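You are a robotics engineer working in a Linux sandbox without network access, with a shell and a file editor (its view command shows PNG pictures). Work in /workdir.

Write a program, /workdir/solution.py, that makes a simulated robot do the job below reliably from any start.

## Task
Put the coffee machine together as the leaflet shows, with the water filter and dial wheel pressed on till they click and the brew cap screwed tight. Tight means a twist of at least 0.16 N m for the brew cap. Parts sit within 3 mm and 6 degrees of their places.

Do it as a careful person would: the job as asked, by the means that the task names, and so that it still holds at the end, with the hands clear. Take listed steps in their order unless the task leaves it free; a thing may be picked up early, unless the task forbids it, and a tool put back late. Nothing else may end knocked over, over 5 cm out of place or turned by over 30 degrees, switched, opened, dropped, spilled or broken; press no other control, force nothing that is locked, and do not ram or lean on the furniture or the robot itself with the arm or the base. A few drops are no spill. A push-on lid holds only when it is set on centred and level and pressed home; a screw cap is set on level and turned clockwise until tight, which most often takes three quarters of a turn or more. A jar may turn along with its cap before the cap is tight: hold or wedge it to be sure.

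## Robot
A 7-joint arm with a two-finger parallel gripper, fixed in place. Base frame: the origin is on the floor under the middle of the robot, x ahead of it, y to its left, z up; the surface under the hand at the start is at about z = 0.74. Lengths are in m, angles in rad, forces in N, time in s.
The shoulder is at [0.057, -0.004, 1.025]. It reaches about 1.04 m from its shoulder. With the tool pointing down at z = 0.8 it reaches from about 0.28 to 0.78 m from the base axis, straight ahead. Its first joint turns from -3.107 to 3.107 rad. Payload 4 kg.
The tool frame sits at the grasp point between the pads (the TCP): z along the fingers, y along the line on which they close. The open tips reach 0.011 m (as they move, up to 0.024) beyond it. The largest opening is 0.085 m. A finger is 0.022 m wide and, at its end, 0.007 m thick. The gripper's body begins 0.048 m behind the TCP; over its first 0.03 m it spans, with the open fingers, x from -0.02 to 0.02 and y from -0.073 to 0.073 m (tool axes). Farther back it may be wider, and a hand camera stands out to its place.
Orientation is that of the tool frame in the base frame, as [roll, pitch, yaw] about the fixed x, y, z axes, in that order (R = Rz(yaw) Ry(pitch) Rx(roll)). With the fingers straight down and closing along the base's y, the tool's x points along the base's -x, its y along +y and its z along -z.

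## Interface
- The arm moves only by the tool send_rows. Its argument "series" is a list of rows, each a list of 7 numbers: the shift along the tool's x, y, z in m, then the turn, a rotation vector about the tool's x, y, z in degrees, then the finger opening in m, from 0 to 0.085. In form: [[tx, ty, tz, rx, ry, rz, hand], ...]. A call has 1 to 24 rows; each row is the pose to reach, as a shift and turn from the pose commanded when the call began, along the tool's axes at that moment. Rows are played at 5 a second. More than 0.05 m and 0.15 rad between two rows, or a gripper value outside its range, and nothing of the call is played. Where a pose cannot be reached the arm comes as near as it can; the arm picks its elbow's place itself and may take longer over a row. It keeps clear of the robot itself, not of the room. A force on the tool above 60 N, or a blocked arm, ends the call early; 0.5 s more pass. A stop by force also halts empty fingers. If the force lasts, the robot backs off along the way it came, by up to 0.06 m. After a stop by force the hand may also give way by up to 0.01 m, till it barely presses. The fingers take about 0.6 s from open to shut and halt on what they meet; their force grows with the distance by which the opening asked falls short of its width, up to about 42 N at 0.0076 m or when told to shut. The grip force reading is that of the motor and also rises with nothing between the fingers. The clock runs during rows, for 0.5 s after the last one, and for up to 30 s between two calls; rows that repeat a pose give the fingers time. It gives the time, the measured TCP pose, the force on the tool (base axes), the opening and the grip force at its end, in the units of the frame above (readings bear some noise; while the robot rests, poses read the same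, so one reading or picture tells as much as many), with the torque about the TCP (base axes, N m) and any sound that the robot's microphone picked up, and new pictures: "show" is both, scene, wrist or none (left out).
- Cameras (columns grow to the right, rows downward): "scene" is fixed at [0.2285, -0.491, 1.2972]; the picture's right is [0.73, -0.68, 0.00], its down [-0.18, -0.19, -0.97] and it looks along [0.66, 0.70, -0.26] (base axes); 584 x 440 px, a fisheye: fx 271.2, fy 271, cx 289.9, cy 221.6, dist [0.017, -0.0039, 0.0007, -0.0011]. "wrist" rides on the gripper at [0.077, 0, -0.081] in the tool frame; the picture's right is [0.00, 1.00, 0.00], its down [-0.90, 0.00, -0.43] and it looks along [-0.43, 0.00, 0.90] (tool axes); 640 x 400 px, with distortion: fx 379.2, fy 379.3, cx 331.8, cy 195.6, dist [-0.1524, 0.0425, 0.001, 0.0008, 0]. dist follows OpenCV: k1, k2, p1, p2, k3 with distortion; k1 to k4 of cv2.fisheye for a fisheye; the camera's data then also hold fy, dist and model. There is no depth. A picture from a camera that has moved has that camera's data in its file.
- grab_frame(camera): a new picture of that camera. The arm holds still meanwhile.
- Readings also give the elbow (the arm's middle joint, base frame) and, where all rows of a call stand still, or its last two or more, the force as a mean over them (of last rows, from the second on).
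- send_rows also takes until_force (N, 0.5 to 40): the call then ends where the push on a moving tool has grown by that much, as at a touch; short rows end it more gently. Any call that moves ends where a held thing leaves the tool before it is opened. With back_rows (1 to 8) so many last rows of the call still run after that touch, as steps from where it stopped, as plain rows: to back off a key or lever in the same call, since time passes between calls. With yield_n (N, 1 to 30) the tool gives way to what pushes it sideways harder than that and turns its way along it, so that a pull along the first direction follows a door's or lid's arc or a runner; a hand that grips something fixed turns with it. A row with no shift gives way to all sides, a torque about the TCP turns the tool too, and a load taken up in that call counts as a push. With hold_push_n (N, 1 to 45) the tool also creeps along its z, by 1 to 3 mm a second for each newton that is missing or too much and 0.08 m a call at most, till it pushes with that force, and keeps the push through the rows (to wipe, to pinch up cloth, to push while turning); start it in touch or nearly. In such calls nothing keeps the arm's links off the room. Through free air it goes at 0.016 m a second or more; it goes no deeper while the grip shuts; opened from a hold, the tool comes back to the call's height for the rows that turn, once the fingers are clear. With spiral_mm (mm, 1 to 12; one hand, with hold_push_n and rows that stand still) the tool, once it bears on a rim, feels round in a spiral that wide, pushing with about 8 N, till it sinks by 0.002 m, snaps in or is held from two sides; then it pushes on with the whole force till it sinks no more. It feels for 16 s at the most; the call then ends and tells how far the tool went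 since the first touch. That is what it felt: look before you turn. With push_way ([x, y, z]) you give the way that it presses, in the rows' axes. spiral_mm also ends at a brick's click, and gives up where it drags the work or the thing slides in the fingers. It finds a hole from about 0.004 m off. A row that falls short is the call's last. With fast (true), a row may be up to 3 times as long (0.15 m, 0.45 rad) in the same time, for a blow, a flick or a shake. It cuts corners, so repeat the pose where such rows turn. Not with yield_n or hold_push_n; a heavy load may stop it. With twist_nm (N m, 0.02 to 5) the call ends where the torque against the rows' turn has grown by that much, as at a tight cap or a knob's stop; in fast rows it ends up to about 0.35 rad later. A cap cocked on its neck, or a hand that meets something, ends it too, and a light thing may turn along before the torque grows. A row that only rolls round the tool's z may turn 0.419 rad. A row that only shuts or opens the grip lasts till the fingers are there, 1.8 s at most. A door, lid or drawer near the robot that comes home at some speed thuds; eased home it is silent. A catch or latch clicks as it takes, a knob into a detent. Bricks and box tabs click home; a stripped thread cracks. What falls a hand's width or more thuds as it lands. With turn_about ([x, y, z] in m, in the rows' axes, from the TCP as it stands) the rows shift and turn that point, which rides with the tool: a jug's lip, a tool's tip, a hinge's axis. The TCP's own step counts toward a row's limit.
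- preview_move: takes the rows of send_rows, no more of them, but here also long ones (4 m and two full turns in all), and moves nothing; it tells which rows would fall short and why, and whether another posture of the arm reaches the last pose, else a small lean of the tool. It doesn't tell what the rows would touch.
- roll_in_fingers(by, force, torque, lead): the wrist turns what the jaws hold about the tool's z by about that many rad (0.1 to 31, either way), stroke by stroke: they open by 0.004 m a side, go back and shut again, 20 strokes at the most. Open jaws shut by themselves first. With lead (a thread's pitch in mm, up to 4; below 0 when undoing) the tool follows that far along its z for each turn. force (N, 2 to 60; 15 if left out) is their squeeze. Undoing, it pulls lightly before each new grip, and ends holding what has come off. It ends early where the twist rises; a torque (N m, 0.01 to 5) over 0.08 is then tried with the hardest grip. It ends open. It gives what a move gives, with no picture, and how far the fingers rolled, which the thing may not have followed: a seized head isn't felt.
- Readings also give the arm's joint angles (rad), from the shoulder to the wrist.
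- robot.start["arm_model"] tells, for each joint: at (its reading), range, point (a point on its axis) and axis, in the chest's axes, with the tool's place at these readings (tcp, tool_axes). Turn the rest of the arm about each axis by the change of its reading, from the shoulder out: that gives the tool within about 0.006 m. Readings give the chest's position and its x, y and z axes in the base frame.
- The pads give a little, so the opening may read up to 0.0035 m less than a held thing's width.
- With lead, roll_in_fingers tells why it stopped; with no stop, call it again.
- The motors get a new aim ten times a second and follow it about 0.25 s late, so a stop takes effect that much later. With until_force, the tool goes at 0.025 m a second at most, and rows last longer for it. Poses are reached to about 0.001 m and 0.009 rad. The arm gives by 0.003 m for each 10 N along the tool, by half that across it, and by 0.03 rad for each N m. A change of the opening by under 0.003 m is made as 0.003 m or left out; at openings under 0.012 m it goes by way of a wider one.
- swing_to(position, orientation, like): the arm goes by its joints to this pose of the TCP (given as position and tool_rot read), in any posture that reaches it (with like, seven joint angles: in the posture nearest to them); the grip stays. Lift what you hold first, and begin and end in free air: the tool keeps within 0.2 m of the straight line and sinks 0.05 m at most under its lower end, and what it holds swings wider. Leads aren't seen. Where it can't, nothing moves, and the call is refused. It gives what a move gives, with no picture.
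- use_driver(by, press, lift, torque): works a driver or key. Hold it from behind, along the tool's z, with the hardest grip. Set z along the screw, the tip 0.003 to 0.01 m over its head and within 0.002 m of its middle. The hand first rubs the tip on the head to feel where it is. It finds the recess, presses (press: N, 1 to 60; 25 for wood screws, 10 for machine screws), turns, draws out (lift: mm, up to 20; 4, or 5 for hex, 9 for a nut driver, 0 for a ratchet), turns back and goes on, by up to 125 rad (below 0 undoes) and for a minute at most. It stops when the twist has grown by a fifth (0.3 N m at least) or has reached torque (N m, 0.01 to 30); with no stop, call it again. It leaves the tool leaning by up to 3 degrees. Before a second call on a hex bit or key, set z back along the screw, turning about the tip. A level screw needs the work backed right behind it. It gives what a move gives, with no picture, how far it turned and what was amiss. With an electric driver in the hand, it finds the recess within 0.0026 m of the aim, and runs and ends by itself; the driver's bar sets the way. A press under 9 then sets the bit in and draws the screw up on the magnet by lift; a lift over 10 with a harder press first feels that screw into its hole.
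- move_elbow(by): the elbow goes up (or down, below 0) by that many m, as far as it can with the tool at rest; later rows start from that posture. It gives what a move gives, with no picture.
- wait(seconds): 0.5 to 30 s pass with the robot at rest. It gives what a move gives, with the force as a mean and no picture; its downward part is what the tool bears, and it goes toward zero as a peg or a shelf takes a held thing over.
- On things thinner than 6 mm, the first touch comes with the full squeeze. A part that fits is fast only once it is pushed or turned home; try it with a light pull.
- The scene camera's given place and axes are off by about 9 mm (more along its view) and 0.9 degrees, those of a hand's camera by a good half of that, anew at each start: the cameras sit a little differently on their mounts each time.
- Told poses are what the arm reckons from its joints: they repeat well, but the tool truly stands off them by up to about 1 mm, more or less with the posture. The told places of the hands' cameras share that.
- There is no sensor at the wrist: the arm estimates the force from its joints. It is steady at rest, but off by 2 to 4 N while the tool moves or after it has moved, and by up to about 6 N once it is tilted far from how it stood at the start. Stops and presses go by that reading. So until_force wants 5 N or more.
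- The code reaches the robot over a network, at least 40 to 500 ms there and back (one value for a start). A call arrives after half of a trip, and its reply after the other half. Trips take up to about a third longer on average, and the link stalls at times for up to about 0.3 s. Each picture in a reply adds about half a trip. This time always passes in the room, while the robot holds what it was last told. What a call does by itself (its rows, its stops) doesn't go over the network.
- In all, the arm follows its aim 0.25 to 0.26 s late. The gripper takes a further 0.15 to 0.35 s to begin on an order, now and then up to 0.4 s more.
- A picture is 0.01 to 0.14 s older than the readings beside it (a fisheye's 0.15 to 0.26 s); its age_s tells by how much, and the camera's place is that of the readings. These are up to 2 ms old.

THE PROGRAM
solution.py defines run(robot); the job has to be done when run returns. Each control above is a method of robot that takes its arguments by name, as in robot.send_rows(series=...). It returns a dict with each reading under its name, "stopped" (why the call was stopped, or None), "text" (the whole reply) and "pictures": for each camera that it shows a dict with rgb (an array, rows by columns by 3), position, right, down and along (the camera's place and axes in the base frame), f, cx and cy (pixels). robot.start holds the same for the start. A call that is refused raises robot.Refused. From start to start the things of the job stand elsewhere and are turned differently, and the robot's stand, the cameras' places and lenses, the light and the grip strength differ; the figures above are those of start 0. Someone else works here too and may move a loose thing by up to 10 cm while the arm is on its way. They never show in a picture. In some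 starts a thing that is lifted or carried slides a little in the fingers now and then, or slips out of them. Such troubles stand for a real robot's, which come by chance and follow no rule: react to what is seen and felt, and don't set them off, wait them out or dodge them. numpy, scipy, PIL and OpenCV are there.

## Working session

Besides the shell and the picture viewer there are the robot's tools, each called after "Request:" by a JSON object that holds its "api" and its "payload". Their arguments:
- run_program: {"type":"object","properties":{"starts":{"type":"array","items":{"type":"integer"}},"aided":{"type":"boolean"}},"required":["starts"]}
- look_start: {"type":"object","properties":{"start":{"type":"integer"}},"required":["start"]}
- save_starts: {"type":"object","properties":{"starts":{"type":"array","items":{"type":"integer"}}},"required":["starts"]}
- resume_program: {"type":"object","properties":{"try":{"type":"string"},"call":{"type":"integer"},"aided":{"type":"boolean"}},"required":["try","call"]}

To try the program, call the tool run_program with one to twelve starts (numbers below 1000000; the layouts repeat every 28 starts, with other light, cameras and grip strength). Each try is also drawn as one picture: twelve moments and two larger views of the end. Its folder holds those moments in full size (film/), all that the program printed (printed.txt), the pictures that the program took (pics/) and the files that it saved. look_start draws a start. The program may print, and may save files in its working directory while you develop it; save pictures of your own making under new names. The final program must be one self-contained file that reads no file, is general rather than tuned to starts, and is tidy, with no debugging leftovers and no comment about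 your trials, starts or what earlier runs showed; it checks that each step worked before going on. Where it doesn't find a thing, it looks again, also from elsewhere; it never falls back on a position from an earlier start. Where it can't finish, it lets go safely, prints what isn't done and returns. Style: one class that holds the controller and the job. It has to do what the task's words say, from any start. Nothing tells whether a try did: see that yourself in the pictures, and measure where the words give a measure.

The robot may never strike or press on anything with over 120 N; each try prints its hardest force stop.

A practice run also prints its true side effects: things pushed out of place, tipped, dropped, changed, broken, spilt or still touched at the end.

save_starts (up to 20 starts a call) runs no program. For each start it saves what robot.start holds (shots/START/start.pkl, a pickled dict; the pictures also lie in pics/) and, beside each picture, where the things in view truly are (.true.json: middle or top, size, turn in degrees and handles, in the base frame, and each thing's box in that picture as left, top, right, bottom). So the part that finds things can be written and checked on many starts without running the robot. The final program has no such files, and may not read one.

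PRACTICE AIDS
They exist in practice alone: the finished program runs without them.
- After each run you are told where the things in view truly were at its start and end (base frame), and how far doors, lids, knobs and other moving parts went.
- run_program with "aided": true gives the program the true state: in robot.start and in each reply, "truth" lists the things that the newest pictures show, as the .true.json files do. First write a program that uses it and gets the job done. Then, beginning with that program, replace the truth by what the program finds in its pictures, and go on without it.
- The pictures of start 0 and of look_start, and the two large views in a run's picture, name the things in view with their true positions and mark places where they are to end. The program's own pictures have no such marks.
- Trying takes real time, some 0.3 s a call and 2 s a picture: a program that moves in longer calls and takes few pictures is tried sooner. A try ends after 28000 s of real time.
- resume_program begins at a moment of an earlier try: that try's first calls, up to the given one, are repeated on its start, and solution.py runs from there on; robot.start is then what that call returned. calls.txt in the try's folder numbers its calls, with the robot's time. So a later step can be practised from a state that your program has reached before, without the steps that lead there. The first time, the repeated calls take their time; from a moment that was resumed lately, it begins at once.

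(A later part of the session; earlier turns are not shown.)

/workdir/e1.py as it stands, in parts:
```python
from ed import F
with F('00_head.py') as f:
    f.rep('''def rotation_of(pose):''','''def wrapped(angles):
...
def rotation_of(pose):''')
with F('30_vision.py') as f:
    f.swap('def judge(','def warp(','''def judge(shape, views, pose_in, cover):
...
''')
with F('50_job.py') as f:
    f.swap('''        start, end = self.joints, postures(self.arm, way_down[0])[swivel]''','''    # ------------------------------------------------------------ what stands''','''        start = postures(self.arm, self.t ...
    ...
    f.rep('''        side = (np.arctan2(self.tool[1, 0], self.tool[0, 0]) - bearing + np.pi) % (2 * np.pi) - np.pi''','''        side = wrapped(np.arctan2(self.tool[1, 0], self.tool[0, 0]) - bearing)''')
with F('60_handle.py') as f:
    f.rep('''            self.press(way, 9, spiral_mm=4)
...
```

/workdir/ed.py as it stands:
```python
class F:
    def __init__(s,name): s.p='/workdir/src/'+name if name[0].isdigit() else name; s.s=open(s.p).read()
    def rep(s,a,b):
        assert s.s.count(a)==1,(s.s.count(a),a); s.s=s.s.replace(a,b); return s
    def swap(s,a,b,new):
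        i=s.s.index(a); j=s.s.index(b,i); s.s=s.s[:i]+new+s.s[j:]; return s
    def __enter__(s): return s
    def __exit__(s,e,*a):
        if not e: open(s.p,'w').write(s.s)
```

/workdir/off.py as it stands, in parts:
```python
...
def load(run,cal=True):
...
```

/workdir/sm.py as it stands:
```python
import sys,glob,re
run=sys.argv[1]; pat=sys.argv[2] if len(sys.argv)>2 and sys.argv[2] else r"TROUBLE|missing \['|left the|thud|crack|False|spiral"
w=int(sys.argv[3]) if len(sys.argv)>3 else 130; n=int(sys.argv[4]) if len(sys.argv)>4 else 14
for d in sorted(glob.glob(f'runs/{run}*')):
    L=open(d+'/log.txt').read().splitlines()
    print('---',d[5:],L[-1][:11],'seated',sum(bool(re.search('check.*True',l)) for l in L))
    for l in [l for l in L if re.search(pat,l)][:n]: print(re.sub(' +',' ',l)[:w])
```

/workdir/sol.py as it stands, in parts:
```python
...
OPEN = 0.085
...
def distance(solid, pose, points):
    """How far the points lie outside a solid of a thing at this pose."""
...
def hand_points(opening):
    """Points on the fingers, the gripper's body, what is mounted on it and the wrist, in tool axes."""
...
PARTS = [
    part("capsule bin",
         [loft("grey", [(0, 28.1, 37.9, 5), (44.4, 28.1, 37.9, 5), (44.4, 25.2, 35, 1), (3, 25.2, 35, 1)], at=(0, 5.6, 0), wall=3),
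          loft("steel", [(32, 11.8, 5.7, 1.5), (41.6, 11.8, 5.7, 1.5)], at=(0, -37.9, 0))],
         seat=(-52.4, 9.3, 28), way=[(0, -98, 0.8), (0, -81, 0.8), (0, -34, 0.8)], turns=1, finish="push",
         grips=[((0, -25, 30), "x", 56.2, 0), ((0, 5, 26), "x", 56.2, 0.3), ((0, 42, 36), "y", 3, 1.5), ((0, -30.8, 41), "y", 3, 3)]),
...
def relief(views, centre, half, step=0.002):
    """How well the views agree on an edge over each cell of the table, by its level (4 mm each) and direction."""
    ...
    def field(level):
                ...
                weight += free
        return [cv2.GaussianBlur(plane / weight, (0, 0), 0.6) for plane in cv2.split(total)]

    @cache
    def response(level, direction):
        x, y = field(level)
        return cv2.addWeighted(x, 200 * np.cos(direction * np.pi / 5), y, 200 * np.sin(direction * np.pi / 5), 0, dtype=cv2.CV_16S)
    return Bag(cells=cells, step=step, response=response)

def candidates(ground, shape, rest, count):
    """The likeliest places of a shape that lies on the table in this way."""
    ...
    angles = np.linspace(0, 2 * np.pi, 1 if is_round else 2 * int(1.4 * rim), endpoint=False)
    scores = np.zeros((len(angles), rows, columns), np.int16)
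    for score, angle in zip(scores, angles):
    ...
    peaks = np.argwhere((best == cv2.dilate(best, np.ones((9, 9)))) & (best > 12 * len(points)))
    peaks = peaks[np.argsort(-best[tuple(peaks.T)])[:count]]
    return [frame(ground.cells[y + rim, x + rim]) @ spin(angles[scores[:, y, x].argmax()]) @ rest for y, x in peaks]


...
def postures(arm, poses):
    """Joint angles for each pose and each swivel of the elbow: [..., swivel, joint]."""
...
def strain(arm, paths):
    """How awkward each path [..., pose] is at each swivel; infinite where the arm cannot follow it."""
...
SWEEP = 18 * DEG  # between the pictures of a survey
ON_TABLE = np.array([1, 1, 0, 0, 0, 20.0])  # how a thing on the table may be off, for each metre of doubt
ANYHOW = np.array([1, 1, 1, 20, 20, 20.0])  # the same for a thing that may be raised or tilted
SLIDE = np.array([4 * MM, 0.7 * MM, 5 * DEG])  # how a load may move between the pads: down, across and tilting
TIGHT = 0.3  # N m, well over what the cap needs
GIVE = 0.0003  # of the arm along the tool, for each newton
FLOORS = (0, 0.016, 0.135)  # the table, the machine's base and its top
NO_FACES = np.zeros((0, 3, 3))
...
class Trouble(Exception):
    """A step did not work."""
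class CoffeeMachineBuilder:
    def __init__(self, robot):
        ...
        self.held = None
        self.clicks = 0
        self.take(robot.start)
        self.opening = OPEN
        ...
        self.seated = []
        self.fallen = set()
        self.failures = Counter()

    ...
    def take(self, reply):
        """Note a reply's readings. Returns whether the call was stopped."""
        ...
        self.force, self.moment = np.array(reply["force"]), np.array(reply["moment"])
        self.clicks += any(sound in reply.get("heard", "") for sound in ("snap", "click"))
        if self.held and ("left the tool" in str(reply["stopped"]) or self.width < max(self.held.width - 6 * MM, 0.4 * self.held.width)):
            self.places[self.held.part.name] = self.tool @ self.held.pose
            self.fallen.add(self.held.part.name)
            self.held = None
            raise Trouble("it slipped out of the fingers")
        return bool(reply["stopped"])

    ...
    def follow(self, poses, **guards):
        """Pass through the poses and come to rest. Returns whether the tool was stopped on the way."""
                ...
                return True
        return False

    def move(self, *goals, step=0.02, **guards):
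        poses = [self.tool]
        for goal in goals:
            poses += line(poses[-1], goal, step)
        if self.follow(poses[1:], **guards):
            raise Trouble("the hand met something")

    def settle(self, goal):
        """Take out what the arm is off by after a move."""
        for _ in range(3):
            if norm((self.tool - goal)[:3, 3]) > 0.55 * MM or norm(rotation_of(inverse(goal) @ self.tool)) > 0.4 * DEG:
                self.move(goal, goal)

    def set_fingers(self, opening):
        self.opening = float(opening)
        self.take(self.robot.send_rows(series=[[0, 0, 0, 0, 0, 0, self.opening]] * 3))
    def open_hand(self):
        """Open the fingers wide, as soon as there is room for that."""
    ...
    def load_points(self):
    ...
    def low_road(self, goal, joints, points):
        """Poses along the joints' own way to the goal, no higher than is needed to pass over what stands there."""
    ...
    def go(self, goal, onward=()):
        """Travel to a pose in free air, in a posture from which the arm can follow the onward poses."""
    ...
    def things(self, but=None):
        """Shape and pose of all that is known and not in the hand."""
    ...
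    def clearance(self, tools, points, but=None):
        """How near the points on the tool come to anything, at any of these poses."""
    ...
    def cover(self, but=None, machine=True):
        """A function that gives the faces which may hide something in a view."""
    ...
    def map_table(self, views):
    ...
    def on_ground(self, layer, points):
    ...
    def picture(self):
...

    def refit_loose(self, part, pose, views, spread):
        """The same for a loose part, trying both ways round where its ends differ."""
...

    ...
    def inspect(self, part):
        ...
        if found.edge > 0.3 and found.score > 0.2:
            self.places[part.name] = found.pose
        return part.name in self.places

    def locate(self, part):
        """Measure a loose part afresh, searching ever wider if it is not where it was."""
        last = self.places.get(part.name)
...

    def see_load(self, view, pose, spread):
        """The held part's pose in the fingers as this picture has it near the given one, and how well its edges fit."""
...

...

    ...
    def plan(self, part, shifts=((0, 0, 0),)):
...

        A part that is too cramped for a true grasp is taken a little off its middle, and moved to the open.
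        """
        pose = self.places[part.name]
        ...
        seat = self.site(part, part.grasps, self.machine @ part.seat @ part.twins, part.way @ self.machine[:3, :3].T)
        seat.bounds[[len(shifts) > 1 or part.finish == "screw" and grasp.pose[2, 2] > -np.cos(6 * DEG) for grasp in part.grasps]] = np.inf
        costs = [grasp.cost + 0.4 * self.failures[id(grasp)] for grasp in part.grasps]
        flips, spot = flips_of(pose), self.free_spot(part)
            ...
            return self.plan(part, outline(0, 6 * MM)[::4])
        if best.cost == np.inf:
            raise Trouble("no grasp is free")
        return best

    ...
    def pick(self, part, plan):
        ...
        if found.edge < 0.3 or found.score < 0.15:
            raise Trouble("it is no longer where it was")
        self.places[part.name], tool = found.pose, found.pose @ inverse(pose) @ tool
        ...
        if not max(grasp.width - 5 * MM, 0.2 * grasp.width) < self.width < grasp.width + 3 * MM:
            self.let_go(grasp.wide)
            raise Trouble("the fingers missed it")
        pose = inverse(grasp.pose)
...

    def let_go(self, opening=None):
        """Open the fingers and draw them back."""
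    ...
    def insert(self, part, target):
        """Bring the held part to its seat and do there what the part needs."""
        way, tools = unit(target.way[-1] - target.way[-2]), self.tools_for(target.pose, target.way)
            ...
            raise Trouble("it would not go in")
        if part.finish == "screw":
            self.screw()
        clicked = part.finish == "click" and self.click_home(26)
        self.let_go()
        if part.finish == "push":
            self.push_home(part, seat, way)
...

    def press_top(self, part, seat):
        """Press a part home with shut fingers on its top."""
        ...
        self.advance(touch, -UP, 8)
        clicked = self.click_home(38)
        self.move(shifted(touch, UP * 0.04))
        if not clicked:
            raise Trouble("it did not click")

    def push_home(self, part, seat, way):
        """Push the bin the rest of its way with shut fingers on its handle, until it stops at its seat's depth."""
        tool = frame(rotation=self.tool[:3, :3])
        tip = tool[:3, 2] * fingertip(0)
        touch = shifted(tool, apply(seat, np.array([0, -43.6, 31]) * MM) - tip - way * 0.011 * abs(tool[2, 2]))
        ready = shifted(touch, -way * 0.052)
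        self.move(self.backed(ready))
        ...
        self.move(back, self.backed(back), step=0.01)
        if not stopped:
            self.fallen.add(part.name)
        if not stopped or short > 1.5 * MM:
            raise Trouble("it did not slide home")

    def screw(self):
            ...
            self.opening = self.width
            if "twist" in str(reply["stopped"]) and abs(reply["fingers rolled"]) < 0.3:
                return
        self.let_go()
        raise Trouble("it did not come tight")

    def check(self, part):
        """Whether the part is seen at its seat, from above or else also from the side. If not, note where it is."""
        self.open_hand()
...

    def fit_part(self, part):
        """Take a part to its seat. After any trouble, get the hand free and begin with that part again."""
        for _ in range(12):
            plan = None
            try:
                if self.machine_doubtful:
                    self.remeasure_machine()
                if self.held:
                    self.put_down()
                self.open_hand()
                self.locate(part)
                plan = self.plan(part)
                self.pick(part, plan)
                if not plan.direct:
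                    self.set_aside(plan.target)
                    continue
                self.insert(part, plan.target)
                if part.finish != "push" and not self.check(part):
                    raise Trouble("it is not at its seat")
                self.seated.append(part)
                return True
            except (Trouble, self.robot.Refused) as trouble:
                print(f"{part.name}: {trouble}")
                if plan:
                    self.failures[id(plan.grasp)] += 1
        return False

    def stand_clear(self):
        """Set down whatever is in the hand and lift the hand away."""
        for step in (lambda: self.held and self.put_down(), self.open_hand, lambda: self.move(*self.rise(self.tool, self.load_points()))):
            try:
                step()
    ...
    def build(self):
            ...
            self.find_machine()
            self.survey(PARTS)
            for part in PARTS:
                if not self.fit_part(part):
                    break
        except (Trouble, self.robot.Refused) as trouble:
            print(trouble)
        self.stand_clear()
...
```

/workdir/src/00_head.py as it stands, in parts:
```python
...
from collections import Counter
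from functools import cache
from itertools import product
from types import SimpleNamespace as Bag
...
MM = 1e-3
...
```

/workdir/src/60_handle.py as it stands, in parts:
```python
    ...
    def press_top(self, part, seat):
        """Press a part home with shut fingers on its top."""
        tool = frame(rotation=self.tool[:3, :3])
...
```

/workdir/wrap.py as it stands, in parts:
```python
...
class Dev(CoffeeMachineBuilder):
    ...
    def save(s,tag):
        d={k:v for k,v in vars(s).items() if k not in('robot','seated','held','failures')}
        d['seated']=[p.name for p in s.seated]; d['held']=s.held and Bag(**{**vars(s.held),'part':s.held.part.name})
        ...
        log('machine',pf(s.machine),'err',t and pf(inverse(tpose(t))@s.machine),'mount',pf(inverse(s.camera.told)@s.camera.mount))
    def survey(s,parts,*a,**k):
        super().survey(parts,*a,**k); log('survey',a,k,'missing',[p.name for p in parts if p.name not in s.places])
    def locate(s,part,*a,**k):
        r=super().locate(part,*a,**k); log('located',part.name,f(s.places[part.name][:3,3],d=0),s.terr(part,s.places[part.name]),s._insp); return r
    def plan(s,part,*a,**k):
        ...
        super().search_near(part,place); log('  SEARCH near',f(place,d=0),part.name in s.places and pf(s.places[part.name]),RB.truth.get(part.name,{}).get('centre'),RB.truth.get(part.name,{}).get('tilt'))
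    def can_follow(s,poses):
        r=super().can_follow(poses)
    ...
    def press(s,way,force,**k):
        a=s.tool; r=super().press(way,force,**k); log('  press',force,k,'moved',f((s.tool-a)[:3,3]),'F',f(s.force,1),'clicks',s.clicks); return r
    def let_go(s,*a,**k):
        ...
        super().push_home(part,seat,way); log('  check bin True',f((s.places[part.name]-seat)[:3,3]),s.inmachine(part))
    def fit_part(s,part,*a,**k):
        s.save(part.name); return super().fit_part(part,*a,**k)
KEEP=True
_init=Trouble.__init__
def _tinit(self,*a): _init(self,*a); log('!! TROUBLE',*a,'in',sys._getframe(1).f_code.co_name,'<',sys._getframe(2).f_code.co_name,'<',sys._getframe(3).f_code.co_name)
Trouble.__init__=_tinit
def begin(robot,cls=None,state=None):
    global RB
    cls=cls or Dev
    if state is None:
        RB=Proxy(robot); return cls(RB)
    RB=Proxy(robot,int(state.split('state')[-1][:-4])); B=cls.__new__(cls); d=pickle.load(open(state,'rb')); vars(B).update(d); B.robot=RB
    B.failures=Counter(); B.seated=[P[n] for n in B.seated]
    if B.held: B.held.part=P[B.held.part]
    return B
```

```bash
cd /workdir && cat > rp.py <<'E'
import re,sys
T=open(f'/workdir/runs/{sys.argv[1]}/replies.txt').read(); a,b=int(sys.argv[2]),int(sys.argv[3])
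for blk in re.split(r'(?m)^#',T)[1:]:
    n=int(blk.split()[0])
    if a<=n<=b:
        g=lambda k:(lambda m:m.group(1) if m else '')(re.search(r'(?m)^'+k+r': (.*)$',blk))
        h=blk.splitlines()[0]; h=re.sub(r"'|series|\{|\}",'',h); h=re.sub(r'(\d\.\d{3})\d+',r'\1',h)
        print(h[:120],'|',g('position'),'F',g('force'),'w',g('width'),g('grasp_force'),g('stopped')[:70],g('heard'),g('joint angles') if len(sys.argv)>4 else '')
E
python3 rp.py 017_start30 209 216; python3 rp.py 017_start35 40 44 j; sed -n '/^ 280/,/^ 374/p' runs/017_start35/log.txt | cut -c1-150 | head -14; python3 rp.py 017_start35 287 293
```

```text
209 swing_to position: [0.409, -0.146, 0.965], like: [-0.355, 0.304, -7.969e-17, 1.775, 0.055, 1.134, -2.556], orientati | [0.4092, -0.1461, 0.9646] F [1.8, -2.0, 0.1] w 0.032 31.1   
210 send_rows : 6 rows last [-0.012, 0.000, 0.132, -0.100, -0.099, 0.108, 0.0] | [0.4094, -0.1459, 0.8328] F [-0.6, -1.0, 0.0] w 0.032 30.0   
211 grab_frame camera: wrist |  F  w     
212 send_rows : 5 rows last [-0.001, -0.000, 0.015, 0.319, 0.091, 0.126, 0.0], until_force: 9 | [0.4093, -0.1458, 0.8167] F [1.6, 0.3, 0.5] w 0.032 30.2   
213 send_rows : 3 rows last [0.0, -0.000, -0.000, -0.426, 0.091, 0.011, 0.0] | [0.41, -0.1469, 0.8169] F [1.0, -0.4, -0.4] w 0.032 30.6   
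214 send_rows : 3 rows last [0.000, 0.000, -0.0, 0.411, -0.136, -0.273, 0.0] | [0.4095, -0.1457, 0.8169] F [2.0, -0.9, -0.3] w 0.032 29.9   
215 send_rows : 9 rows last [-0.001, -0.000, 0.015, -0.316, 0.034, 0.068, 0.0], until_force: 10 | [0.4095, -0.1392, 0.8152] F [-0.8, 13.9, 11.1] w 0.0095 10.9   
216 send_rows : 3 rows last [0.0, 0.0, 0.0, 0.0, 0.0, 0.0, 0.085] | [0.412, -0.1452, 0.8151] F [1.7, -1.1, -0.9] w 0.0852 0.0   
40 send_rows : 15 rows last [0.120, 0.062, -0.026, 23.147, 0.932, 106.956, 0.085] | [0.0711, 0.5149, 0.9645] F [-2.6, 1.4, -1.9] w 0.0851 0.1   [1.703, 0.291, 0.202, 1.925, -0.162, 0.461, -2.983]
41 send_rows : 3 rows last [0.018, -0.000, 0.033, 0.044, 0.215, 0.021, 0.085] | [0.0717, 0.5138, 0.9257] F [-2.2, 2.3, -2.0] w 0.0851 0.1   [1.695, 0.356, 0.201, 1.983, -0.255, 0.351, -2.89]
42 grab_frame camera: wrist |  F  w     
43 send_rows : 3 rows last [-0.017, 0.000, -0.035, 0.0, 0.0, 0.0, 0.085] | [0.0721, 0.5138, 0.9375] F [-2.2, 1.3, -2.7] w 0.0851 0.0   [1.71, 0.335, 0.222, 1.967, -0.244, 0.387, -2.901]
44 send_rows : 2 rows last [0.005, 0.000, 0.010, 0.190, -0.070, -0.029, 0.085] | [0.071, 0.5132, 0.9251] F [-2.7, -0.7, -0.8] w 0.0851 0.1   [1.7, 0.358, 0.206, 1.986, -0.262, 0.347, -2.885]
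 280   754 located drip cup [110 559 769] err[-0.6 -0.7 0.1] yaw0.0 tilt90 e0.90 c0.90
 280   754 plan w3 lean45 at[0 39 24] g2.1 s1.2 t1.7 1s
 281   759   > send_rows stopped=None {'stops so far': 1} F [-1.0, 0.1, -1.3] at [0.0535, 0.525, 0.9687]
 282   759 REFUSED swing_to it found no way there; nothing moved {'position': [0.033, 0.598, 0.965], 'like': [1.961, 0.955, 0.0, 0.887, 0.715, 1.641, 
 283   765   > send_rows stopped=None {'stops so far': 1} F [-0.7, 0.3, -2.5] at [0.0335, 0.5979, 0.9647]
 284   767   > send_rows stopped=None {'stops so far': 1} F [-2.1, 0.6, -2.9] at [0.0341, 0.5982, 0.8221]
 286   770   > send_rows stopped=None {'stops so far': 1} F [-3.7, 1.6, -1.8] at [0.0392, 0.5982, 0.8148]
 287   772   > send_rows stopped=None {'stops so far': 1} F [-3.0, 1.8, -2.2] at [0.0667, 0.5973, 0.7864]
 288   774   > send_rows stopped=None {'stops so far': 1} F [-2.6, 1.6, -2.5] at [0.0678, 0.5977, 0.7865]
 289   776   > send_rows stopped=None {'stops so far': 1} F [-1.1, 1.4, -3.1] at [0.0666, 0.598, 0.7864]
 290   778   > send_rows stopped=None {'stops so far': 1} F [-1.1, 2.0, -3.1] at [0.0676, 0.5978, 0.7871]
 291   780   > send_rows stopped=None {'stops so far': 1} F [-1.6, 2.2, -2.9] at [0.0673, 0.5977, 0.7872]
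 292   782   > send_rows stopped=None {'stops so far': 1} F [-1.6, 2.2, -2.7] at [0.0673, 0.5977, 0.7872]
 293   785   > send_rows stopped=None {'stops so far': 1} F [-0.2, 1.2, -3.9] at [0.0318, 0.5977, 0.8228]
287 send_rows : 9 rows last [-0.000, 0.000, 0.039, 0.166, -0.091, -0.200, 0.023], until_force: 9 | [0.0667, 0.5973, 0.7864] F [-3.0, 1.8, -2.2] w 0.0235 0.1   
288 send_rows : 3 rows last [0.000, -0.000, 0.000, 0.085, -0.206, -0.119, 0.023] | [0.0678, 0.5977, 0.7865] F [-2.6, 1.6, -2.5] w 0.0235 0.0   
289 send_rows : 3 rows last [-0.000, 0.0, -0.000, -0.305, 0.309, 0.041, 0.023] | [0.0666, 0.598, 0.7864] F [-1.1, 1.4, -3.1] w 0.0235 0.0   
290 send_rows : 3 rows last [0.000, 0.000, 0.000, 0.224, -0.206, -0.200, 0.023] | [0.0676, 0.5978, 0.7871] F [-1.1, 2.0, -3.1] w 0.0235 0.1   
291 send_rows : 3 rows last [0.0, 0.0, 0.0, 0.0, 0.0, 0.0, 0.0] | [0.0673, 0.5977, 0.7872] F [-1.6, 2.2, -2.9] w 0.0 21.9   
292 send_rows : 3 rows last [0.0, 0.0, 0.0, 0.0, 0.0, 0.0, 0.023] | [0.0673, 0.5977, 0.7872] F [-1.6, 2.2, -2.7] w 0.0229 0.0   
293 send_rows : 7 rows last [-0.0, 0.0, -0.05, 0.0, 0.0, 0.0, 0.023] | [0.0318, 0.5977, 0.8228] F [-0.2, 1.2, -3.9] w 0.0229 0.1   
```

```bash
cd /workdir && for k in 27 31; do python3 sm.py 017_start$k "TROUBLE|SEARCH|thud" 170 34; done; grep -h -A4 "SEARCH" runs/017_start27/log.txt runs/017_start31/log.txt | grep located | cut -c1-150
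```

```text
--- 017_start27  580  1451  seated 11
 47 96 !! TROUBLE it is no longer where it was in pick < pick < fit_part
 62 130 SEARCH near [411 313 740] [444.0 252.9 740.0][0.0 0.0 160.9] [0.445, 0.255, 0.762] 0
 217 532 !! TROUBLE it has slid in the fingers in insert < fit_part < fit_part
 278 659 !! TROUBLE it slipped out of the fingers in take < follow < move
 285 677 SEARCH near [343 -225 777] [333.1 -232.0 758.0][75.3 65.2 -75.3] [0.326, -0.28, 0.758] 90
 381 910 !! TROUBLE it has slid in the fingers in insert < fit_part < fit_part
 473 1121 !! TROUBLE it slipped out of the fingers in take < follow < move
 481 1140 SEARCH near [587 276 817] [591.9 294.0 770.0][180.0 0.2 0.0] [0.592, 0.295, 0.755] 0
--- 017_start31  552  1438  seated 11
 125 338 !! TROUBLE it slipped out of the fingers in take < follow < move
 133 359 SEARCH near [181 515 819] [175.5 522.0 740.0][0.0 0.0 55.6] [0.176, 0.522, 0.747] 0
 159 428 > send_rows stopped=stopped in row 10: the held thing left the tool; the command {'heard': 'thud'} F [0.2, 0.3, -2.0] at [0.1925, 0.5018, 0.9245]
 159 428 !! TROUBLE it slipped out of the fingers in take < follow < move
 166 447 SEARCH near [191 503 899] [189.5 505.5 740.0][0.0 0.0 54.5] [0.19, 0.506, 0.747] 0
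 189 513 !! TROUBLE it has slid in the fingers in insert < fit_part < fit_part
 297 779 !! TROUBLE it has slid in the fingers in insert < fit_part < fit_part
  69   154 located capsule bin [445 254 740] err[-0.4 -0.9 0.2] yaw-0.3 tilt0 e0.63 c0.99
 296   708 located water filter [333 -232 758] err[0.2 -0.7 0.0] tilt90 e0.77 c0.92
 492  1170 located coffee capsule [592 294 740] err[-0.2 -1.1 0.0] tilt0 e0.76 c0.97
 144   392 located drip grid [176 523 740] err[-0.3 0.7 0.4] yaw-0.6 tilt0 e0.90 c0.87
 177   480 located drip grid [190 506 740] err[-0.2 0.2 0.4] yaw-0.3 tilt0 e0.90 c0.85
```

```bash
cd /workdir && awk '/^#43 /,/^#44 /' runs/017_start35/replies.txt | grep -v -E "^(truth|chest|elbow|joints allow)" | cut -c1-300 | head -16; grep -h "stopped=" runs/01[67]*/log.txt | sed 's/.*stopped=//; s/{.*//; s/[0-9]\+/N/g' | sort | uniq -c | sort -rn; for d in runs/01[567]*; do grep -h -B3 "slipped out" $d/log.txt | grep -E "picked|slipped" | cut -c1-11,12-40 | tr '\n' '|'; done | sed 's/!! TROUBLE it slipped out of/SLIP/g; s/  */ /g' | cut -c1-900
```

```text
#43 send_rows {'series': '3 rows last [-0.0177, 0.0001, -0.0351, 0.0, 0.0, 0.0, 0.085]'}
t: 108.3
position: [0.0721, 0.5138, 0.9375]
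tool_rot: [3.138, 0.47, -1.588]
force: [-2.2, 1.3, -2.7]
moment: [-0.08, -0.36, -0.2]
width: 0.0851
grasp_force: 0.0
joint angles: [1.71, 0.335, 0.222, 1.967, -0.244, 0.387, -2.901]
stops so far: 1
stopped in row 2: the arm was blocked (arm near the robot's body); the commanded pose is now the measured one
#44 send_rows {'series': '2 rows last [0.005, 0.0008, 0.0104, 0.1907, -0.0709, -0.0299, 0.085]'}
    681 None 
     44 stopped in row N: the force on the tool changed by as much  
     29 stopped in row N: the force on the tool changed by as much a 
     22 the twist at the wrist rose to the torque asked for 
     11 stopped in row N: it sank and bears again, or is held from t 
      6 stopped in row N: the held thing left the tool; the commande 
      4 the arm was blocked (hand on something outside); the command 
      2 the arm was blocked; the commanded pose is now the measured  
      2 stopped in row N: the held thing left the tool; the command 
      1 the held thing left the tool; the commanded pose is now the  
      1 stopped in row N: the arm was blocked (arm near the robot's  
 396 803 SLIP | 384 715 picked width 14.1 force 25.1| 387 722 SLIP | 55 103 picked width 55.9 force 28.0| 57 105 SLIP | 275 651 picked width 14.0 force 28.4| 278 659 SLIP | 471 1118 picked width 32.0 force 28.9| 473 1121 SLIP | 215 544 SLIP | 122 328 picked width 58.1 force 33.6| 125 338 SLIP | 157 424 picked width 58.1 force 33.9| 159 428 SLIP | 102 290 picked width 58.1 force 27.0| 104 293 SLIP | 137 384 picked width 80.1 force 27.2| 139 388 SLIP | 420 1090 picked width 58.1 force 26.7| 422 1094 SLIP |
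```

```bash
cd /workdir && cp -r src src_v2 && cat > e2.py <<'E'
from ed import F
with F('00_head.py') as f:
    f.rep('from functools import cache\n','from functools import cache, lru_cache\n')
with F('30_vision.py') as f:
    f.rep('''        return [cv2.GaussianBlur(plane / weight, (0, 0), 0.6) for plane in cv2.split(total)]

    @cache
    def response(level, direction):
        x, y = field(level)
        return cv2.addWeighted(x, 200 * np.cos(direction * np.pi / 5), y, 200 * np.sin(direction * np.pi / 5), 0, dtype=cv2.CV_16S)
''','''        return [np.int8(np.round(120 * cv2.GaussianBlur(plane / weight, (0, 0), 0.6))) for plane in cv2.split(total)]

    @lru_cache(100)
    def response(level, direction):
        x, y = field(level)
        return cv2.addWeighted(x, np.cos(direction * np.pi / 5), y, np.sin(direction * np.pi / 5), 0)
''')
    f.swap('''    scores = np.zeros((len(angles), rows''','''# ZZZ''' if False else '''    peaks = peaks[np.argsort''','''    best, turn = np.zeros((2, rows, columns), np.int16)
    for index, angle in enumerate(angles):
        offsets, score = np.round(apply(spin(angle), points)).astype(int) + rim, np.zeros_like(best)
        for (x, y, _), level, direction in zip(offsets, levels, np.round((slants + angle) * 10 / np.pi) % 10):
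            score += ground.response(level, direction)[y:y + rows, x:x + columns]
        turn[score > best] = index
        np.maximum(best, score, out=best)
    peaks = np.argwhere((best == cv2.dilate(best, np.ones((9, 9)))) & (best > 7 * len(points)))
''')
    f.rep('spin(angles[scores[:, y, x].argmax()])','spin(angles[turn[y, x]])')
with F('50_job.py') as f:
    f.rep('''FLOORS = (0, 0.016, 0.135)  # the table, the machine's base and its top''','''FLOORS = np.array([0, 16, 47, 126, 135]) * MM  # the table, the machine's base, the grid, the lid and the top''')
    f.rep('''        self.clicks = 0
''','''        self.fast = False  # the part in work has clicked or is tight
        self.lost = None  # where it was last known, if it has gone astray
        self.misses = []  # where it seemed to lie but could not be taken
''')
    f.rep('''        self.fallen = set()
''','')
    f.rep('''        self.clicks += any(''','''        self.fast |= any(''')
    f.rep('''            self.places[self.held.part.name] = self.tool @ self.held.pose
            self.fallen.add(self.held.part.name)
            self.held = None
''','''            self.places.pop(self.held.part.name)
            self.lost, self.held = self.tool @ self.held.pose, None
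''')
    f.swap('    def refit_loose(','    def see_load(','''    def weigh(self, part, pose, views, spread, prior):
        """Refit a loose part. Its evidence grows with all the edges that it explains, which tells like poses apart."""
        middle = apply(pose, part.middle)
        views = [view for view in views if norm(apply(view.from_base, middle)[:2]) < apply(view.from_base, middle)[2]]
        found = self.refit(part.shape, pose, views, spread, self.cover(part))
        found.part, found.middle = part, apply(found.pose, part.middle)
        for miss in self.misses:
            if norm(apply(miss, part.middle) - found.middle) < 0.02 and miss[:3, 2] @ found.pose[:3, 2] > 0.7:
                prior *= 0.8
        found.rank = prior * found.score
        looks = found.colour + 0.7 * np.clip(found.contrast, -0.6, 0.6)
        found.evidence = found.count * (prior * found.edge * looks - 0.2)
        return found

    def fit_flat(self, part, pose, views, doubt, prior=1.0):
        """The best fit of a part that lies flat, trying both ways round where its ends differ."""
        ends = (0, np.pi) if part.turns == 1 or flips_of(pose) == 1 else (0,)
        poses = [nudged(pose, np.array([0, 0, 0, 0, 0, end]), apply(pose, part.middle)) for end in ends]
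        fits = [self.weigh(part, pose, views, doubt * ON_TABLE, prior) for pose in poses]
        return max(fits, key=lambda found: found.evidence)

    def fit_askew(self, part, pose, views):
        """Fits of a part that may lean on something near this pose."""
        fits = []
        for x, y in ((0, 0), (1, 0), (-1, 0), (0, 1), (0, -1)):
            leaning = nudged(pose, np.array([0, 0, 0, x, y, 0]) * 14 * DEG, apply(pose, part.middle))
            for doubt in (7 * MM, 3 * MM):
                found = self.weigh(part, leaning, views, doubt * ANYHOW, 0.85)
                leaning = found.pose
            lowest = apply(leaning, part.shape.skin)[:, 2].min()
            if lowest > TABLE - 3 * MM and self.clearance([leaning], part.shape.skin, part) < 5 * MM:
                fits.append(found)
        return fits

    def is_vacant(self, part, pose):
        """Whether the part could lie there: on the table or on something, and not within another thing."""
        skin = apply(pose, part.shape.skin)
        foot = np.array([[*apply(pose, part.middle)[:2], skin[:, 2].min()]])
        if self.on_ground(self.ground.inside, foot)[0] < 4 * MM or self.clearance([np.eye(4)], foot, part) > 3 * MM:
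            return False
        return all(distance(solid, other, skin).min() > -(solid.wall / 3 or 3 * MM)
                   for shape, other in self.things(part) for solid in shape.solids)

    def suspects(self, parts, ground, views, floors):
        """Where these parts seem to lie flat at one of these heights over the table, the likeliest first."""
        found = [self.fit_flat(part, pose, views, 3 * MM, 1 if rest.usual else 0.92)
                 for part in parts for rest in part.rests if rest.usual or self.lost is not None
                 for floor in floors for pose in candidates(ground, part.shape, shifted(rest.pose, UP * floor), 8)
                 if self.is_vacant(part, pose)]
        return sorted(found, key=lambda found: -found.rank)

    def sweep(self, radius):
        """Pictures of the table to both sides of the machine, and their relief."""
        middle = self.bearing(self.machine[:3, 3])
        views = [self.overhead(middle + side * SWEEP, radius) for side in np.arange(-3.5, 4)]
        return views, relief(views, self.arm.shoulder + apply(spin(middle), np.array([0.4, 0, 0])), 0.72)

    def survey(self):
        """Map the table and find the parts on it."""
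        views, ground = self.sweep(0.55)
        self.map_table(views)
        for found in self.suspects(PARTS, ground, views, FLOORS[:1]):
            if found.score > 0.3 and found.part.name not in self.places and self.is_vacant(found.part, found.pose):
                self.places[found.part.name] = found.pose

    def seek(self, part, ground, views, floors, guesses):
        """The likeliest fit, if any, of a part that has gone astray and may lie anyhow."""
        fits = self.suspects([part], ground, views, floors)
        for pose in guesses + [found.pose for found in fits[:4]]:
            fits += self.fit_askew(part, pose, views)
        fits = [found for found in fits if found.edge > 0.3 and found.score > 0.2]
        best = max(fits, key=lambda found: found.rank / (1 + norm(found.middle - self.lost[:3, 3]) ** 2), default=None)
        rivals = [found for found in fits if norm(found.middle - best.middle) < 0.03]
        return max(rivals, key=lambda found: found.evidence, default=None)

    def search_near(self, part, slant):
        """Look for a part from three sides, around and under the place where it was last known."""
        landing = self.lost
        while self.clearance([landing], part.shape.skin, part) > 3 * MM:
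            landing = shifted(landing, -UP * 3 * MM)
        target, seat = apply(landing, part.middle), self.machine @ part.seat
        views = [self.look(target, self.bearing(target) + heading * DEG, slant, 0.42) for heading in (80, 0, -80)]
        guesses = [landing] + [seat] * int(norm((seat - landing)[:2, 3]) < 0.1)
        return self.seek(part, relief(views, target, 0.3), views, FLOORS, guesses)

    def inspect(self, part, pose):
        """Measure a part near this pose from its side and from above, and note it. Returns whether it is there."""
        self.places[part.name] = pose
        target, bearing = apply(pose, part.middle), self.bearing(pose[:3, 3])
        side = np.arctan2(pose[1, 0], pose[0, 0]) if part.turns and not flips_of(pose) % 2 else bearing + np.pi / 2
        views = [self.look(target, side, 45 * DEG, 0.28, either_side=True)]
        side = wrapped(np.arctan2(self.tool[1, 0], self.tool[0, 0]) - bearing)
        views.append(self.look(target, bearing + side / 2, 0, 0.3))
        if self.lost is None:
            found = self.fit_flat(part, pose, views, 4 * MM)
        else:
            views.append(self.look(target, bearing + side - np.sign(side) * np.pi / 2, 35 * DEG, 0.28, True))
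            found = self.seek(part, relief(views, target, 0.12), views, FLOORS, [pose])
        del self.places[part.name]
        if found and found.edge > 0.3 and found.score > 0.2:
            self.places[part.name] = found.pose
        return part.name in self.places

    def locate(self, part):
        """Measure a loose part afresh, searching ever wider if it is not where it was. Returns whether it is found."""
        last = self.places.get(part.name)
        if last is not None and self.inspect(part, last):
            return True
        if self.lost is None:
            self.lost = self.machine if last is None else last
        for slant, radius in ((8, None), (None, 0.55), (35, None), (None, 0.64), (None, 0.44)):
            if slant:
                found = self.search_near(part, slant * DEG)
            else:
                views, ground = self.sweep(radius)
                found = self.seek(part, ground, views, FLOORS[:1], [])
            if found and self.inspect(part, found.pose):
                return True
            if found:
                self.misses.append(found.pose)
        return False

    def is_in_seat(self, part):
        """Whether the part lies in its seat, if perhaps not yet all the way."""
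        off = inverse(self.machine @ part.seat) @ self.places[part.name]
        shift, back = apply(off, part.middle) - part.middle, unit(part.way[-2] - part.way[-1])
        turn = np.arccos(np.clip(min(off[2, 2], off[0, 0] if part.turns == 1 else 1), -1, 1))
        most = {"push": 0.07, "screw": 0.014}.get(part.finish, 0.008)
        return norm(np.cross(shift, back)) < 6 * MM and shift @ back < most and turn < 12 * DEG

''')
    f.rep('''        seat.bounds[[len(shifts) > 1 or part.finish == "screw" and grasp.pose[2, 2] > -np.cos(6 * DEG) for grasp in part.grasps]] = np.inf
''','''        if part.finish == "screw":
            seat.bounds[[grasp.pose[2, 2] > -np.cos(6 * DEG) for grasp in part.grasps]] = np.inf
        if len(shifts) > 1 or 0.07 < norm(pose[:2, 2]) < 0.997:
            seat.bounds[:] = np.inf
''')
    f.rep('''        A part that is too cramped for a true grasp is taken a little off its middle, and moved to the open.
''','''        A part that lies askew is first moved to the open. So is one that is too cramped for a true grasp,
        which is taken a little off its middle.
''')
    f.rep('''        if best.cost == np.inf:
            raise Trouble("no grasp is free")''','''        if best.cost == np.inf:
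            self.misses.append(pose)
            raise Trouble("no grasp is free")''')
with F('60_handle.py') as f:
    f.rep('''            raise Trouble("it is no longer where it was")''','''            self.misses.append(pose)
            raise Trouble("it is no longer where it was")''')
    f.swap('''            self.let_go(grasp.wide)
            raise Trouble("the fingers missed it")''','''    def let_go(''','''            self.misses.append(pose)
            self.lost = pose
            self.let_go(grasp.wide)
            raise Trouble("the fingers missed it")
        pose = inverse(grasp.pose)
        pose[[0, 2], 3] = (inverse(tool) @ found.pose)[[0, 2], 3]
        if part.finish == "screw" and self.is_in_seat(part):
            self.take(self.robot.roll_in_fingers(by=-14, force=18, torque=3 * TIGHT, lead=-4))
            self.set_fingers(0)
            tool = self.tool
        self.held, self.lost = Bag(part=part, width=self.width, pose=pose, taken=pose), None
        self.held.seen = self.see_load(self.picture(), pose, SLIDE * (0.3, 1, 0.2)).pose
        if self.follow(line(self.tool, shifted(tool, UP * 0.03), 0.005), until_force=15):
            self.move(tool, step=0.005)
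            self.let_go(grasp.wide)
            self.lost = found.pose
            raise Trouble("it is caught on something")
        self.fast, self.misses = False, []

''')
    f.rep('''        """Bring the held part to its seat and do there what the part needs."""''','''        """Bring the held part to its seat, fasten it there and let go. Returns the seat as it was seen."""''')
    f.swap('''        clicked = part.finish == "click" and self.click_home(26)''','''    def press_top(''','''        if part.finish == "click":
            self.click_home(26)
        self.let_go()
        return seat

    def click_home(self, most):
        """Press ever harder until it clicks."""
        for force in range(18, most + 1, 4):
            if not self.fast:
                self.press(-UP, force)

''')
    f.rep('''        clicked = self.click_home(38)
        self.move(shifted(touch, UP * 0.04))
        if not clicked:
            raise Trouble("it did not click")
''','''        self.click_home(38)
        self.move(shifted(touch, UP * 0.04))
''')
    f.rep('''    def push_home(self, part, seat, way):
        """Push the bin the rest of its way with shut fingers on its handle, until it stops at its seat's depth."""
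        tool = frame(rotation=self.tool[:3, :3])
''','''    def push_home(self, part, seat):
        """Push the bin on with shut fingers on its handle. Returns whether it stops at its seat's depth."""
        tool, way = frame(rotation=self.tool[:3, :3]), seat[:3, 1]
''')
    f.rep('ready = shifted(touch, -way * 0.052)','ready = shifted(touch, -way * (0.018 + (seat - self.places[part.name])[:3, 3] @ way))')
    f.rep('''        if not stopped:
            self.fallen.add(part.name)
        if not stopped or short > 1.5 * MM:
            raise Trouble("it did not slide home")
''','''        return stopped and short < 1.5 * MM
''')
    f.rep('''            if "twist" in str(reply["stopped"]) and abs(reply["fingers rolled"]) < 0.3:
                return
        self.let_go()
        raise Trouble("it did not come tight")
''','''            self.fast = "twist" in str(reply["stopped"]) and abs(reply["fingers rolled"]) < 0.3
            if self.fast:
                break
''')
    f.rep('''        self.places[part.name] = found.pose
        if found.edge < 0.3:
            self.fallen.add(part.name)
        return False
''','''        return False

    def finish(self, part, seat):
        """Do what a part in its seat still needs. Returns whether it is then as it should be."""
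        if part.finish == "push":
            return self.push_home(part, seat)
        if part.finish == "click" and not self.fast:
            self.press_top(part, seat)
        return (self.fast or not part.finish) and self.check(part)

    def return_to_seat(self, part, plan):
        """Bring the empty hand to where this plan would have left it. Returns the seat as it is seen from there."""
        tool = shifted(plan.target.pose, plan.target.way[-1]) @ plan.grasp.pose
        self.set_fingers(plan.grasp.wide)
        self.go(self.backed(tool), [tool])
        return self.see_machine(self.picture()) @ self.machine @ part.seat
''')
    f.rep('''from above or else also from the side. If not, note where it is."""''','''from above or else also from the side."""''')
    f.swap('    def fit_part(','    def stand_clear(','''    def fit_part(self, part):
        """Take a part to its seat. After any trouble, get the hand free and begin with that part again."""
        self.fast, self.lost, self.misses, plan = False, None, [], None
        for _ in range(14):
            try:
                if self.machine_doubtful:
                    self.remeasure_machine()
                if self.held:
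                    self.put_down()
                self.open_hand()
                if not self.locate(part):
                    print(f"{part.name}: it is nowhere to be seen")
                    return False
                if plan and plan.direct and self.is_in_seat(part) and self.finish(part, self.return_to_seat(part, plan)):
                    return True
                plan = self.plan(part)
                self.pick(part, plan)
                if not plan.direct:
                    self.set_aside(plan.target)
                elif self.finish(part, self.insert(part, plan.target)):
                    return True
                else:
                    self.lost = self.places[part.name]
                    raise Trouble("it is not home")
            except (Trouble, self.robot.Refused) as trouble:
                print(f"{part.name}: {trouble}")
                if plan:
                    self.failures[id(plan.grasp)] += 1
        return False

''')
    f.rep('''            self.survey(PARTS)
''','''            self.survey()
''')
    f.rep('''                if not self.fit_part(part):
                    break
''','''                if not self.fit_part(part):
                    break
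                self.seated.append(part)
''')
E
python3 e2.py && python3 build.py && grep -n "fallen\|clicks\|refit_loose\|detect(" sol.py; OMP_NUM_THREADS=1 python3 -c "import sol"
```

```text
1306:        """Press ever harder until it clicks."""
```

```bash
cd /workdir && cat > e3.py <<'E'
from ed import F
with F('60_handle.py') as f:
    f.rep('''        if part.finish == "click" and not self.fast:
            self.press_top(part, seat)
        return (self.fast or not part.finish) and self.check(part)
''','''        if part.finish == "click":
            return self.fast or self.press_top(part, seat)
        return (self.fast or not part.finish) and self.check(part)
''')
    f.rep('''        """Press a part home with shut fingers on its top."""''','''        """Press a part home with shut fingers on its top. Returns whether it clicked."""''')
    f.rep('''        self.move(shifted(touch, UP * 0.04))
''','''        self.move(shifted(touch, UP * 0.04))
        return self.fast
''')
    f.rep('''            self.move(tool, step=0.005)
            self.let_go(grasp.wide)
            self.lost = found.pose
''','''            self.move(tool, step=0.005)
            self.let_go(grasp.wide)
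            self.lost, self.fast = found.pose, part.finish == "click" and self.is_in_seat(part)
''')
with F('wrap.py') as f:
    f.rep('''    def survey(s,parts,*a,**k):
        super().survey(parts,*a,**k); log('survey',a,k,'missing',[p.name for p in parts if p.name not in s.places])
''','''    def survey(s):
        super().survey(); log('survey missing',[p.name for p in PARTS if p.name not in s.places])
''')
    f.rep('''log('located',part.name,f(s.places[part.name][:3,3],d=0),s.terr(part,s.places[part.name]),s._insp); return r''','''log('located',part.name,*((f(s.places[part.name][:3,3],d=0),'up%.0f'%(np.arccos(np.clip(s.places[part.name][2,2],-1,1))/DEG),s.terr(part,s.places[part.name]),s._insp) if r else ('NOT FOUND',RB.truth.get(part.name)))); return r''')
    f.swap('    def inspect(','    def can_follow(','''    def fit_flat(s,*a):
        s._found=super().fit_flat(*a); return s._found
    def seek(s,part,*a):
        t0=time.process_time(); r=s._found=super().seek(part,*a); t=RB.truth.get(part.name,{})
        log('  SEEK',r and f(r.middle,d=0)+' up%.0f e%.2f c%.2f r%.2f v%.0f'%(np.arccos(np.clip(r.pose[2,2],-1,1))/DEG,r.edge,r.colour,r.rank,r.evidence),'true',f(t.get('centre',0),d=0),t.get('tilt'),'' if part.name in RB.fresh else 'OLD','%.0fs'%(time.process_time()-t0)); return r
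    def inspect(s,part,pose):
        r=super().inspect(part,pose); s._insp=s._found and 'e%.2f c%.2f'%(s._found.edge,s._found.colour)
        if not r: log('  inspect failed',part.name,s._insp)
        return r
    def return_to_seat(s,*a):
        log('  INSEAT'); return super().return_to_seat(*a)
''')
    f.rep("'clicks',s.clicks","'fast',s.fast")
    f.swap('    def push_home(','KEEP=True','''    def fit_part(s,part,*a,**k):
        s.save(part.name); r=super().fit_part(part,*a,**k); log('DONE' if r else 'FAILED',part.name,s.inmachine(part)); return r
class Dropper(Dev):
    """lets each part fall once, at a random moment"""
    def insert(s,part,target):
        if part.name not in s.dropped:
            s.dropped.add(part.name); tools=s.tools_for(target.pose,target.way); u=s.dice.random(); load=s.load_points()
            if u<s.mix[0]:
                s.go(tools[0],tools[1:]); seat=s.see_machine(s.picture())@target.pose; tools=s.tools_for(seat,target.way)
                w=[tools[0]]
                for t in tools[1:-1]: w+=line(w[-1],t,.005)
                poses=w[:1+s.dice.integers(len(w))]; how='seat'
            else:
                sw=strain(s.arm,np.array(tools)).argmin(); road=s.low_road(tools[0],postures(s.arm,tools[0])[sw],np.concatenate([hand_points(round(s.width,3)),load]))
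                if not s.can_follow(road): s.dropped.discard(part.name); return super().insert(part,target)
                w=[s.tool]
                for t in road: w+=line(w[-1],t,.02)
                poses=w[:2+s.dice.integers(len(w)-1)]; how='road'
            if len(poses)>1: s.follow(poses[1:])
            s.places.pop(part.name); s.lost=s.tool@s.held.pose; s.held=None
            log('DROP',how,part.name,'at',f(apply(inverse(s.machine),apply(s.lost,part.middle)),d=0),'seat',f(apply(part.seat,part.middle),d=0))
            s.set_fingers(min(OPEN,s.width+.008)); s.set_fingers(min(OPEN,s.width+.008))
            raise Trouble('dropped on purpose')
        return super().insert(part,target)
    def fit_part(s,part):
        super().fit_part(part); return True
def dropper(robot,mix=(.35,),state=None):
    B=begin(robot,Dropper,state); B.dropped=set(); B.mix=mix; B.dice=np.random.default_rng(int(os.getcwd().split('start')[-1].split('_')[0])); return B
''')
    f.rep("not in('robot','seated','held','failures')","not in('robot','seated','held','failures','_found','_fit')")
with F('sm.py') as f:
    f.rep("'check.*True'","'DONE'")
E
python3 e3.py && python3 build.py && cat > ep.py <<'E'
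"""replays search/inspect episodes offline"""
from vw import *
import time,re
def builder(run,d):
    st=pickle.load(open(sorted(glob.glob(f'runs/{run}/state*.pkl'),key=lambda s:int(s.split('state')[-1][:-4]))[0],'rb'))
    B=CoffeeMachineBuilder.__new__(CoffeeMachineBuilder); vars(B).update(st); B.failures=Counter(); B.misses=[]; B.held=None
    B.places=dict(d.places); B.seated=[P[n] for n in d.seated]; B.machine=d.machine; B.lost=None; return B
def show(r,t):
    return 'None' if not r else 'err%s up%.0f e%.2f c%.2f k%.2f n%d r%.2f v%.0f'%(np.round((r.middle-t['centre'])*1e3).astype(int),np.arccos(np.clip(r.pose[2,2],-1,1))/DEG,r.edge,r.colour,r.contrast,r.count,r.rank,r.evidence)
def episode(run,n,name,half,k=3,lost=None,top=0):
    D=[ld(run,m) for m in [m for m in ns(run) if m<=n][-k:]]; p=P[name]; t=[d.T[name] for d in D if name in d.T][-1]; B=builder(run,D[-1]); B.places.pop(name,None)
    V=[d.view for d in D]; c=np.array(t['centre']); B.lost=frame(c+(.01,.01,.03)); t0=time.process_time()
    fits=[]; w=B.weigh
    def spy(*a): fits.append(w(*a)); fits[-1].prior=a[-1]; return fits[-1]
    B.weigh=spy
    r=B.seek(p,relief(V,c,half),V,FLOORS,[B.machine@p.seat] if norm(c[:2]-(B.machine@p.seat)[:2,3])<.1 else [])
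    print(run[4:],n,name,'tilt',t['tilt'],show(r,t),'%.0fs'%(time.process_time()-t0))
    seen=[r]
    for f in sorted(fits,key=lambda f:-f.evidence):
        if len(seen)>top: break
        if all(g is None or norm(f.middle-g.middle)>.01 or f.pose[:3,2]@g.pose[:3,2]<.9 for g in seen): seen.append(f); print('      ',show(f,t),'p%.2f'%f.prior)
    return r
if __name__=='__main__':
    for run,n,name,half,k in (('017_start35',112,'drip cup',.3,3),('017_start35',125,'drip cup',.12,3),('017_start35',160,'drip cup',.12,3),('017_start35',216,'drip cup',.12,2),('017_start35',189,'drip cup',.12,2),('017_start35',280,'drip cup',.12,2),('017_start35',302,'drip cup',.12,2),
        ('017_start27',481,'coffee capsule',.3,3),('017_start27',492,'coffee capsule',.12,3),('017_start27',285,'water filter',.3,3),('017_start31',133,'drip grid',.3,3),('017_start30',223,'dial wheel',.3,3),('017_start27',62,'capsule bin',.3,3)):
        episode(run,n,name,half,k,top=2)
E
OMP_NUM_THREADS=1 timeout 560 python3 ep.py
```

```text
start35 112 drip cup tilt 0 err[-1 -1  0] up0 e0.68 c0.92 k0.00 n1209 r0.63 v518 9s
       err[  1   0 -13] up173 e0.73 c0.98 k0.00 n632 r0.60 v254 p0.85
       err[-1 -1  0] up180 e0.67 c0.92 k0.00 n617 r0.56 v224 p0.92
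start35 125 drip cup tilt 0 err[ 0 -1  0] up0 e0.77 c0.99 k0.00 n1190 r0.76 v667 8s
       err[ 0 -1  0] up180 e0.83 c0.99 k0.00 n539 r0.75 v298 p0.92
       err[-3 -2 -8] up107 e0.40 c0.97 k0.00 n775 r0.33 v103 p0.85
start35 160 drip cup tilt 0 err[-1  0  0] up0 e0.75 c0.98 k0.00 n1189 r0.74 v641 8s
       err[-1  0  0] up180 e0.80 c0.99 k0.00 n539 r0.73 v285 p0.92
       err[-12  -1  12] up85 e0.37 c0.85 k0.00 n924 r0.27 v62 p0.85
start35 216 drip cup tilt 180 err[ 0 -1  0] up0 e0.53 c0.99 k0.00 n783 r0.52 v252 6s
       err[ 0 -1  0] up180 e0.89 c0.98 k0.00 n342 r0.80 v205 p0.92
       err[-3 -3 -8] up109 e0.54 c0.99 k0.00 n540 r0.45 v134 p0.85
start35 189 drip cup tilt 90 err[ 0 -1  0] up90 e0.75 c0.98 k0.00 n515 r0.68 v246 5s
       err[ 0 -1  0] up90 e0.85 c0.96 k0.00 n325 r0.75 v180 p0.92
       err[12 -1 -8] up179 e0.52 c0.94 k0.00 n343 r0.42 v74 p0.85
start35 280 drip cup tilt 90 err[-1 -1  0] up90 e0.74 c0.92 k0.00 n515 r0.63 v219 6s
       err[-1 -1  0] up90 e0.90 c0.90 k0.00 n325 r0.75 v178 p0.92
       err[ 12   4 -14] up171 e0.38 c0.77 k0.00 n400 r0.25 v19 p0.85
start35 302 drip cup tilt 90 err[-1 -1  0] up90 e0.74 c0.92 k0.00 n512 r0.63 v218 6s
       err[-1 -1  0] up90 e0.90 c0.90 k0.00 n325 r0.74 v177 p0.92
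       err[-32   6   0] up90 e0.46 c0.56 k0.00 n733 r0.24 v27 p0.92
start27 481 coffee capsule tilt 0 err[ 0 -1  0] up180 e0.80 c0.98 k0.00 n413 r0.72 v214 3s
       err[ 0 -1  0] up0 e0.76 c0.99 k0.00 n338 r0.75 v186 p1.00
       err[ -2   0 -10] up175 e0.82 c0.92 k0.00 n412 r0.64 v180 p0.85
start27 492 coffee capsule tilt 0 err[ 0 -1  0] up0 e0.73 c0.99 k0.00 n292 r0.73 v154 4s
       err[ 0 -1 -5] up175 e0.68 c0.98 k0.00 n425 r0.56 v155 p0.85
       err[ 0 -1  1] up90 e0.44 c0.87 k0.00 n358 r0.36 v56 p0.92
start27 285 water filter tilt 90 err[ 0 -1  0] up90 e0.74 c0.97 k0.00 n664 r0.72 v346 5s
       err[ 5 12 29] up19 e0.31 c0.57 k0.00 n720 r0.15 v-37 p0.85
       err[ -7 -55   0] up90 e0.26 c0.41 k0.00 n684 r0.11 v-65 p1.00
start31 133 drip grid tilt 0 err[0 0 0] up0 e0.86 c1.00 k0.00 n2478 r0.86 v1634 5s
       err[0 0 6] up174 e0.57 c0.24 k0.06 n1003 r0.11 v-66 p0.85
       err[ 38 -30   0] up180 e0.34 c0.28 k-0.03 n1031 r0.09 v-123 p0.92
start30 223 dial wheel tilt 0 err[ 1 -1  6] up4 e0.83 c0.89 k0.00 n394 r0.63 v168 4s
       err[  3 108  22] up90 e0.59 c1.00 k0.00 n341 r0.54 v116 p0.92
       err[ 11 108  22] up90 e0.53 c1.00 k0.00 n345 r0.49 v100 p0.92
start27 62 capsule bin tilt 0 err[-1 -2  0] up0 e0.54 c1.00 k0.00 n1294 r0.54 v436 9s
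       err[ 1 -1 -7] up169 e0.51 c0.99 k0.00 n809 r0.43 v185 p0.85
       err[  35 -134   16] up0 e0.37 c0.94 k0.00 n931 r0.35 v138 p1.00
```

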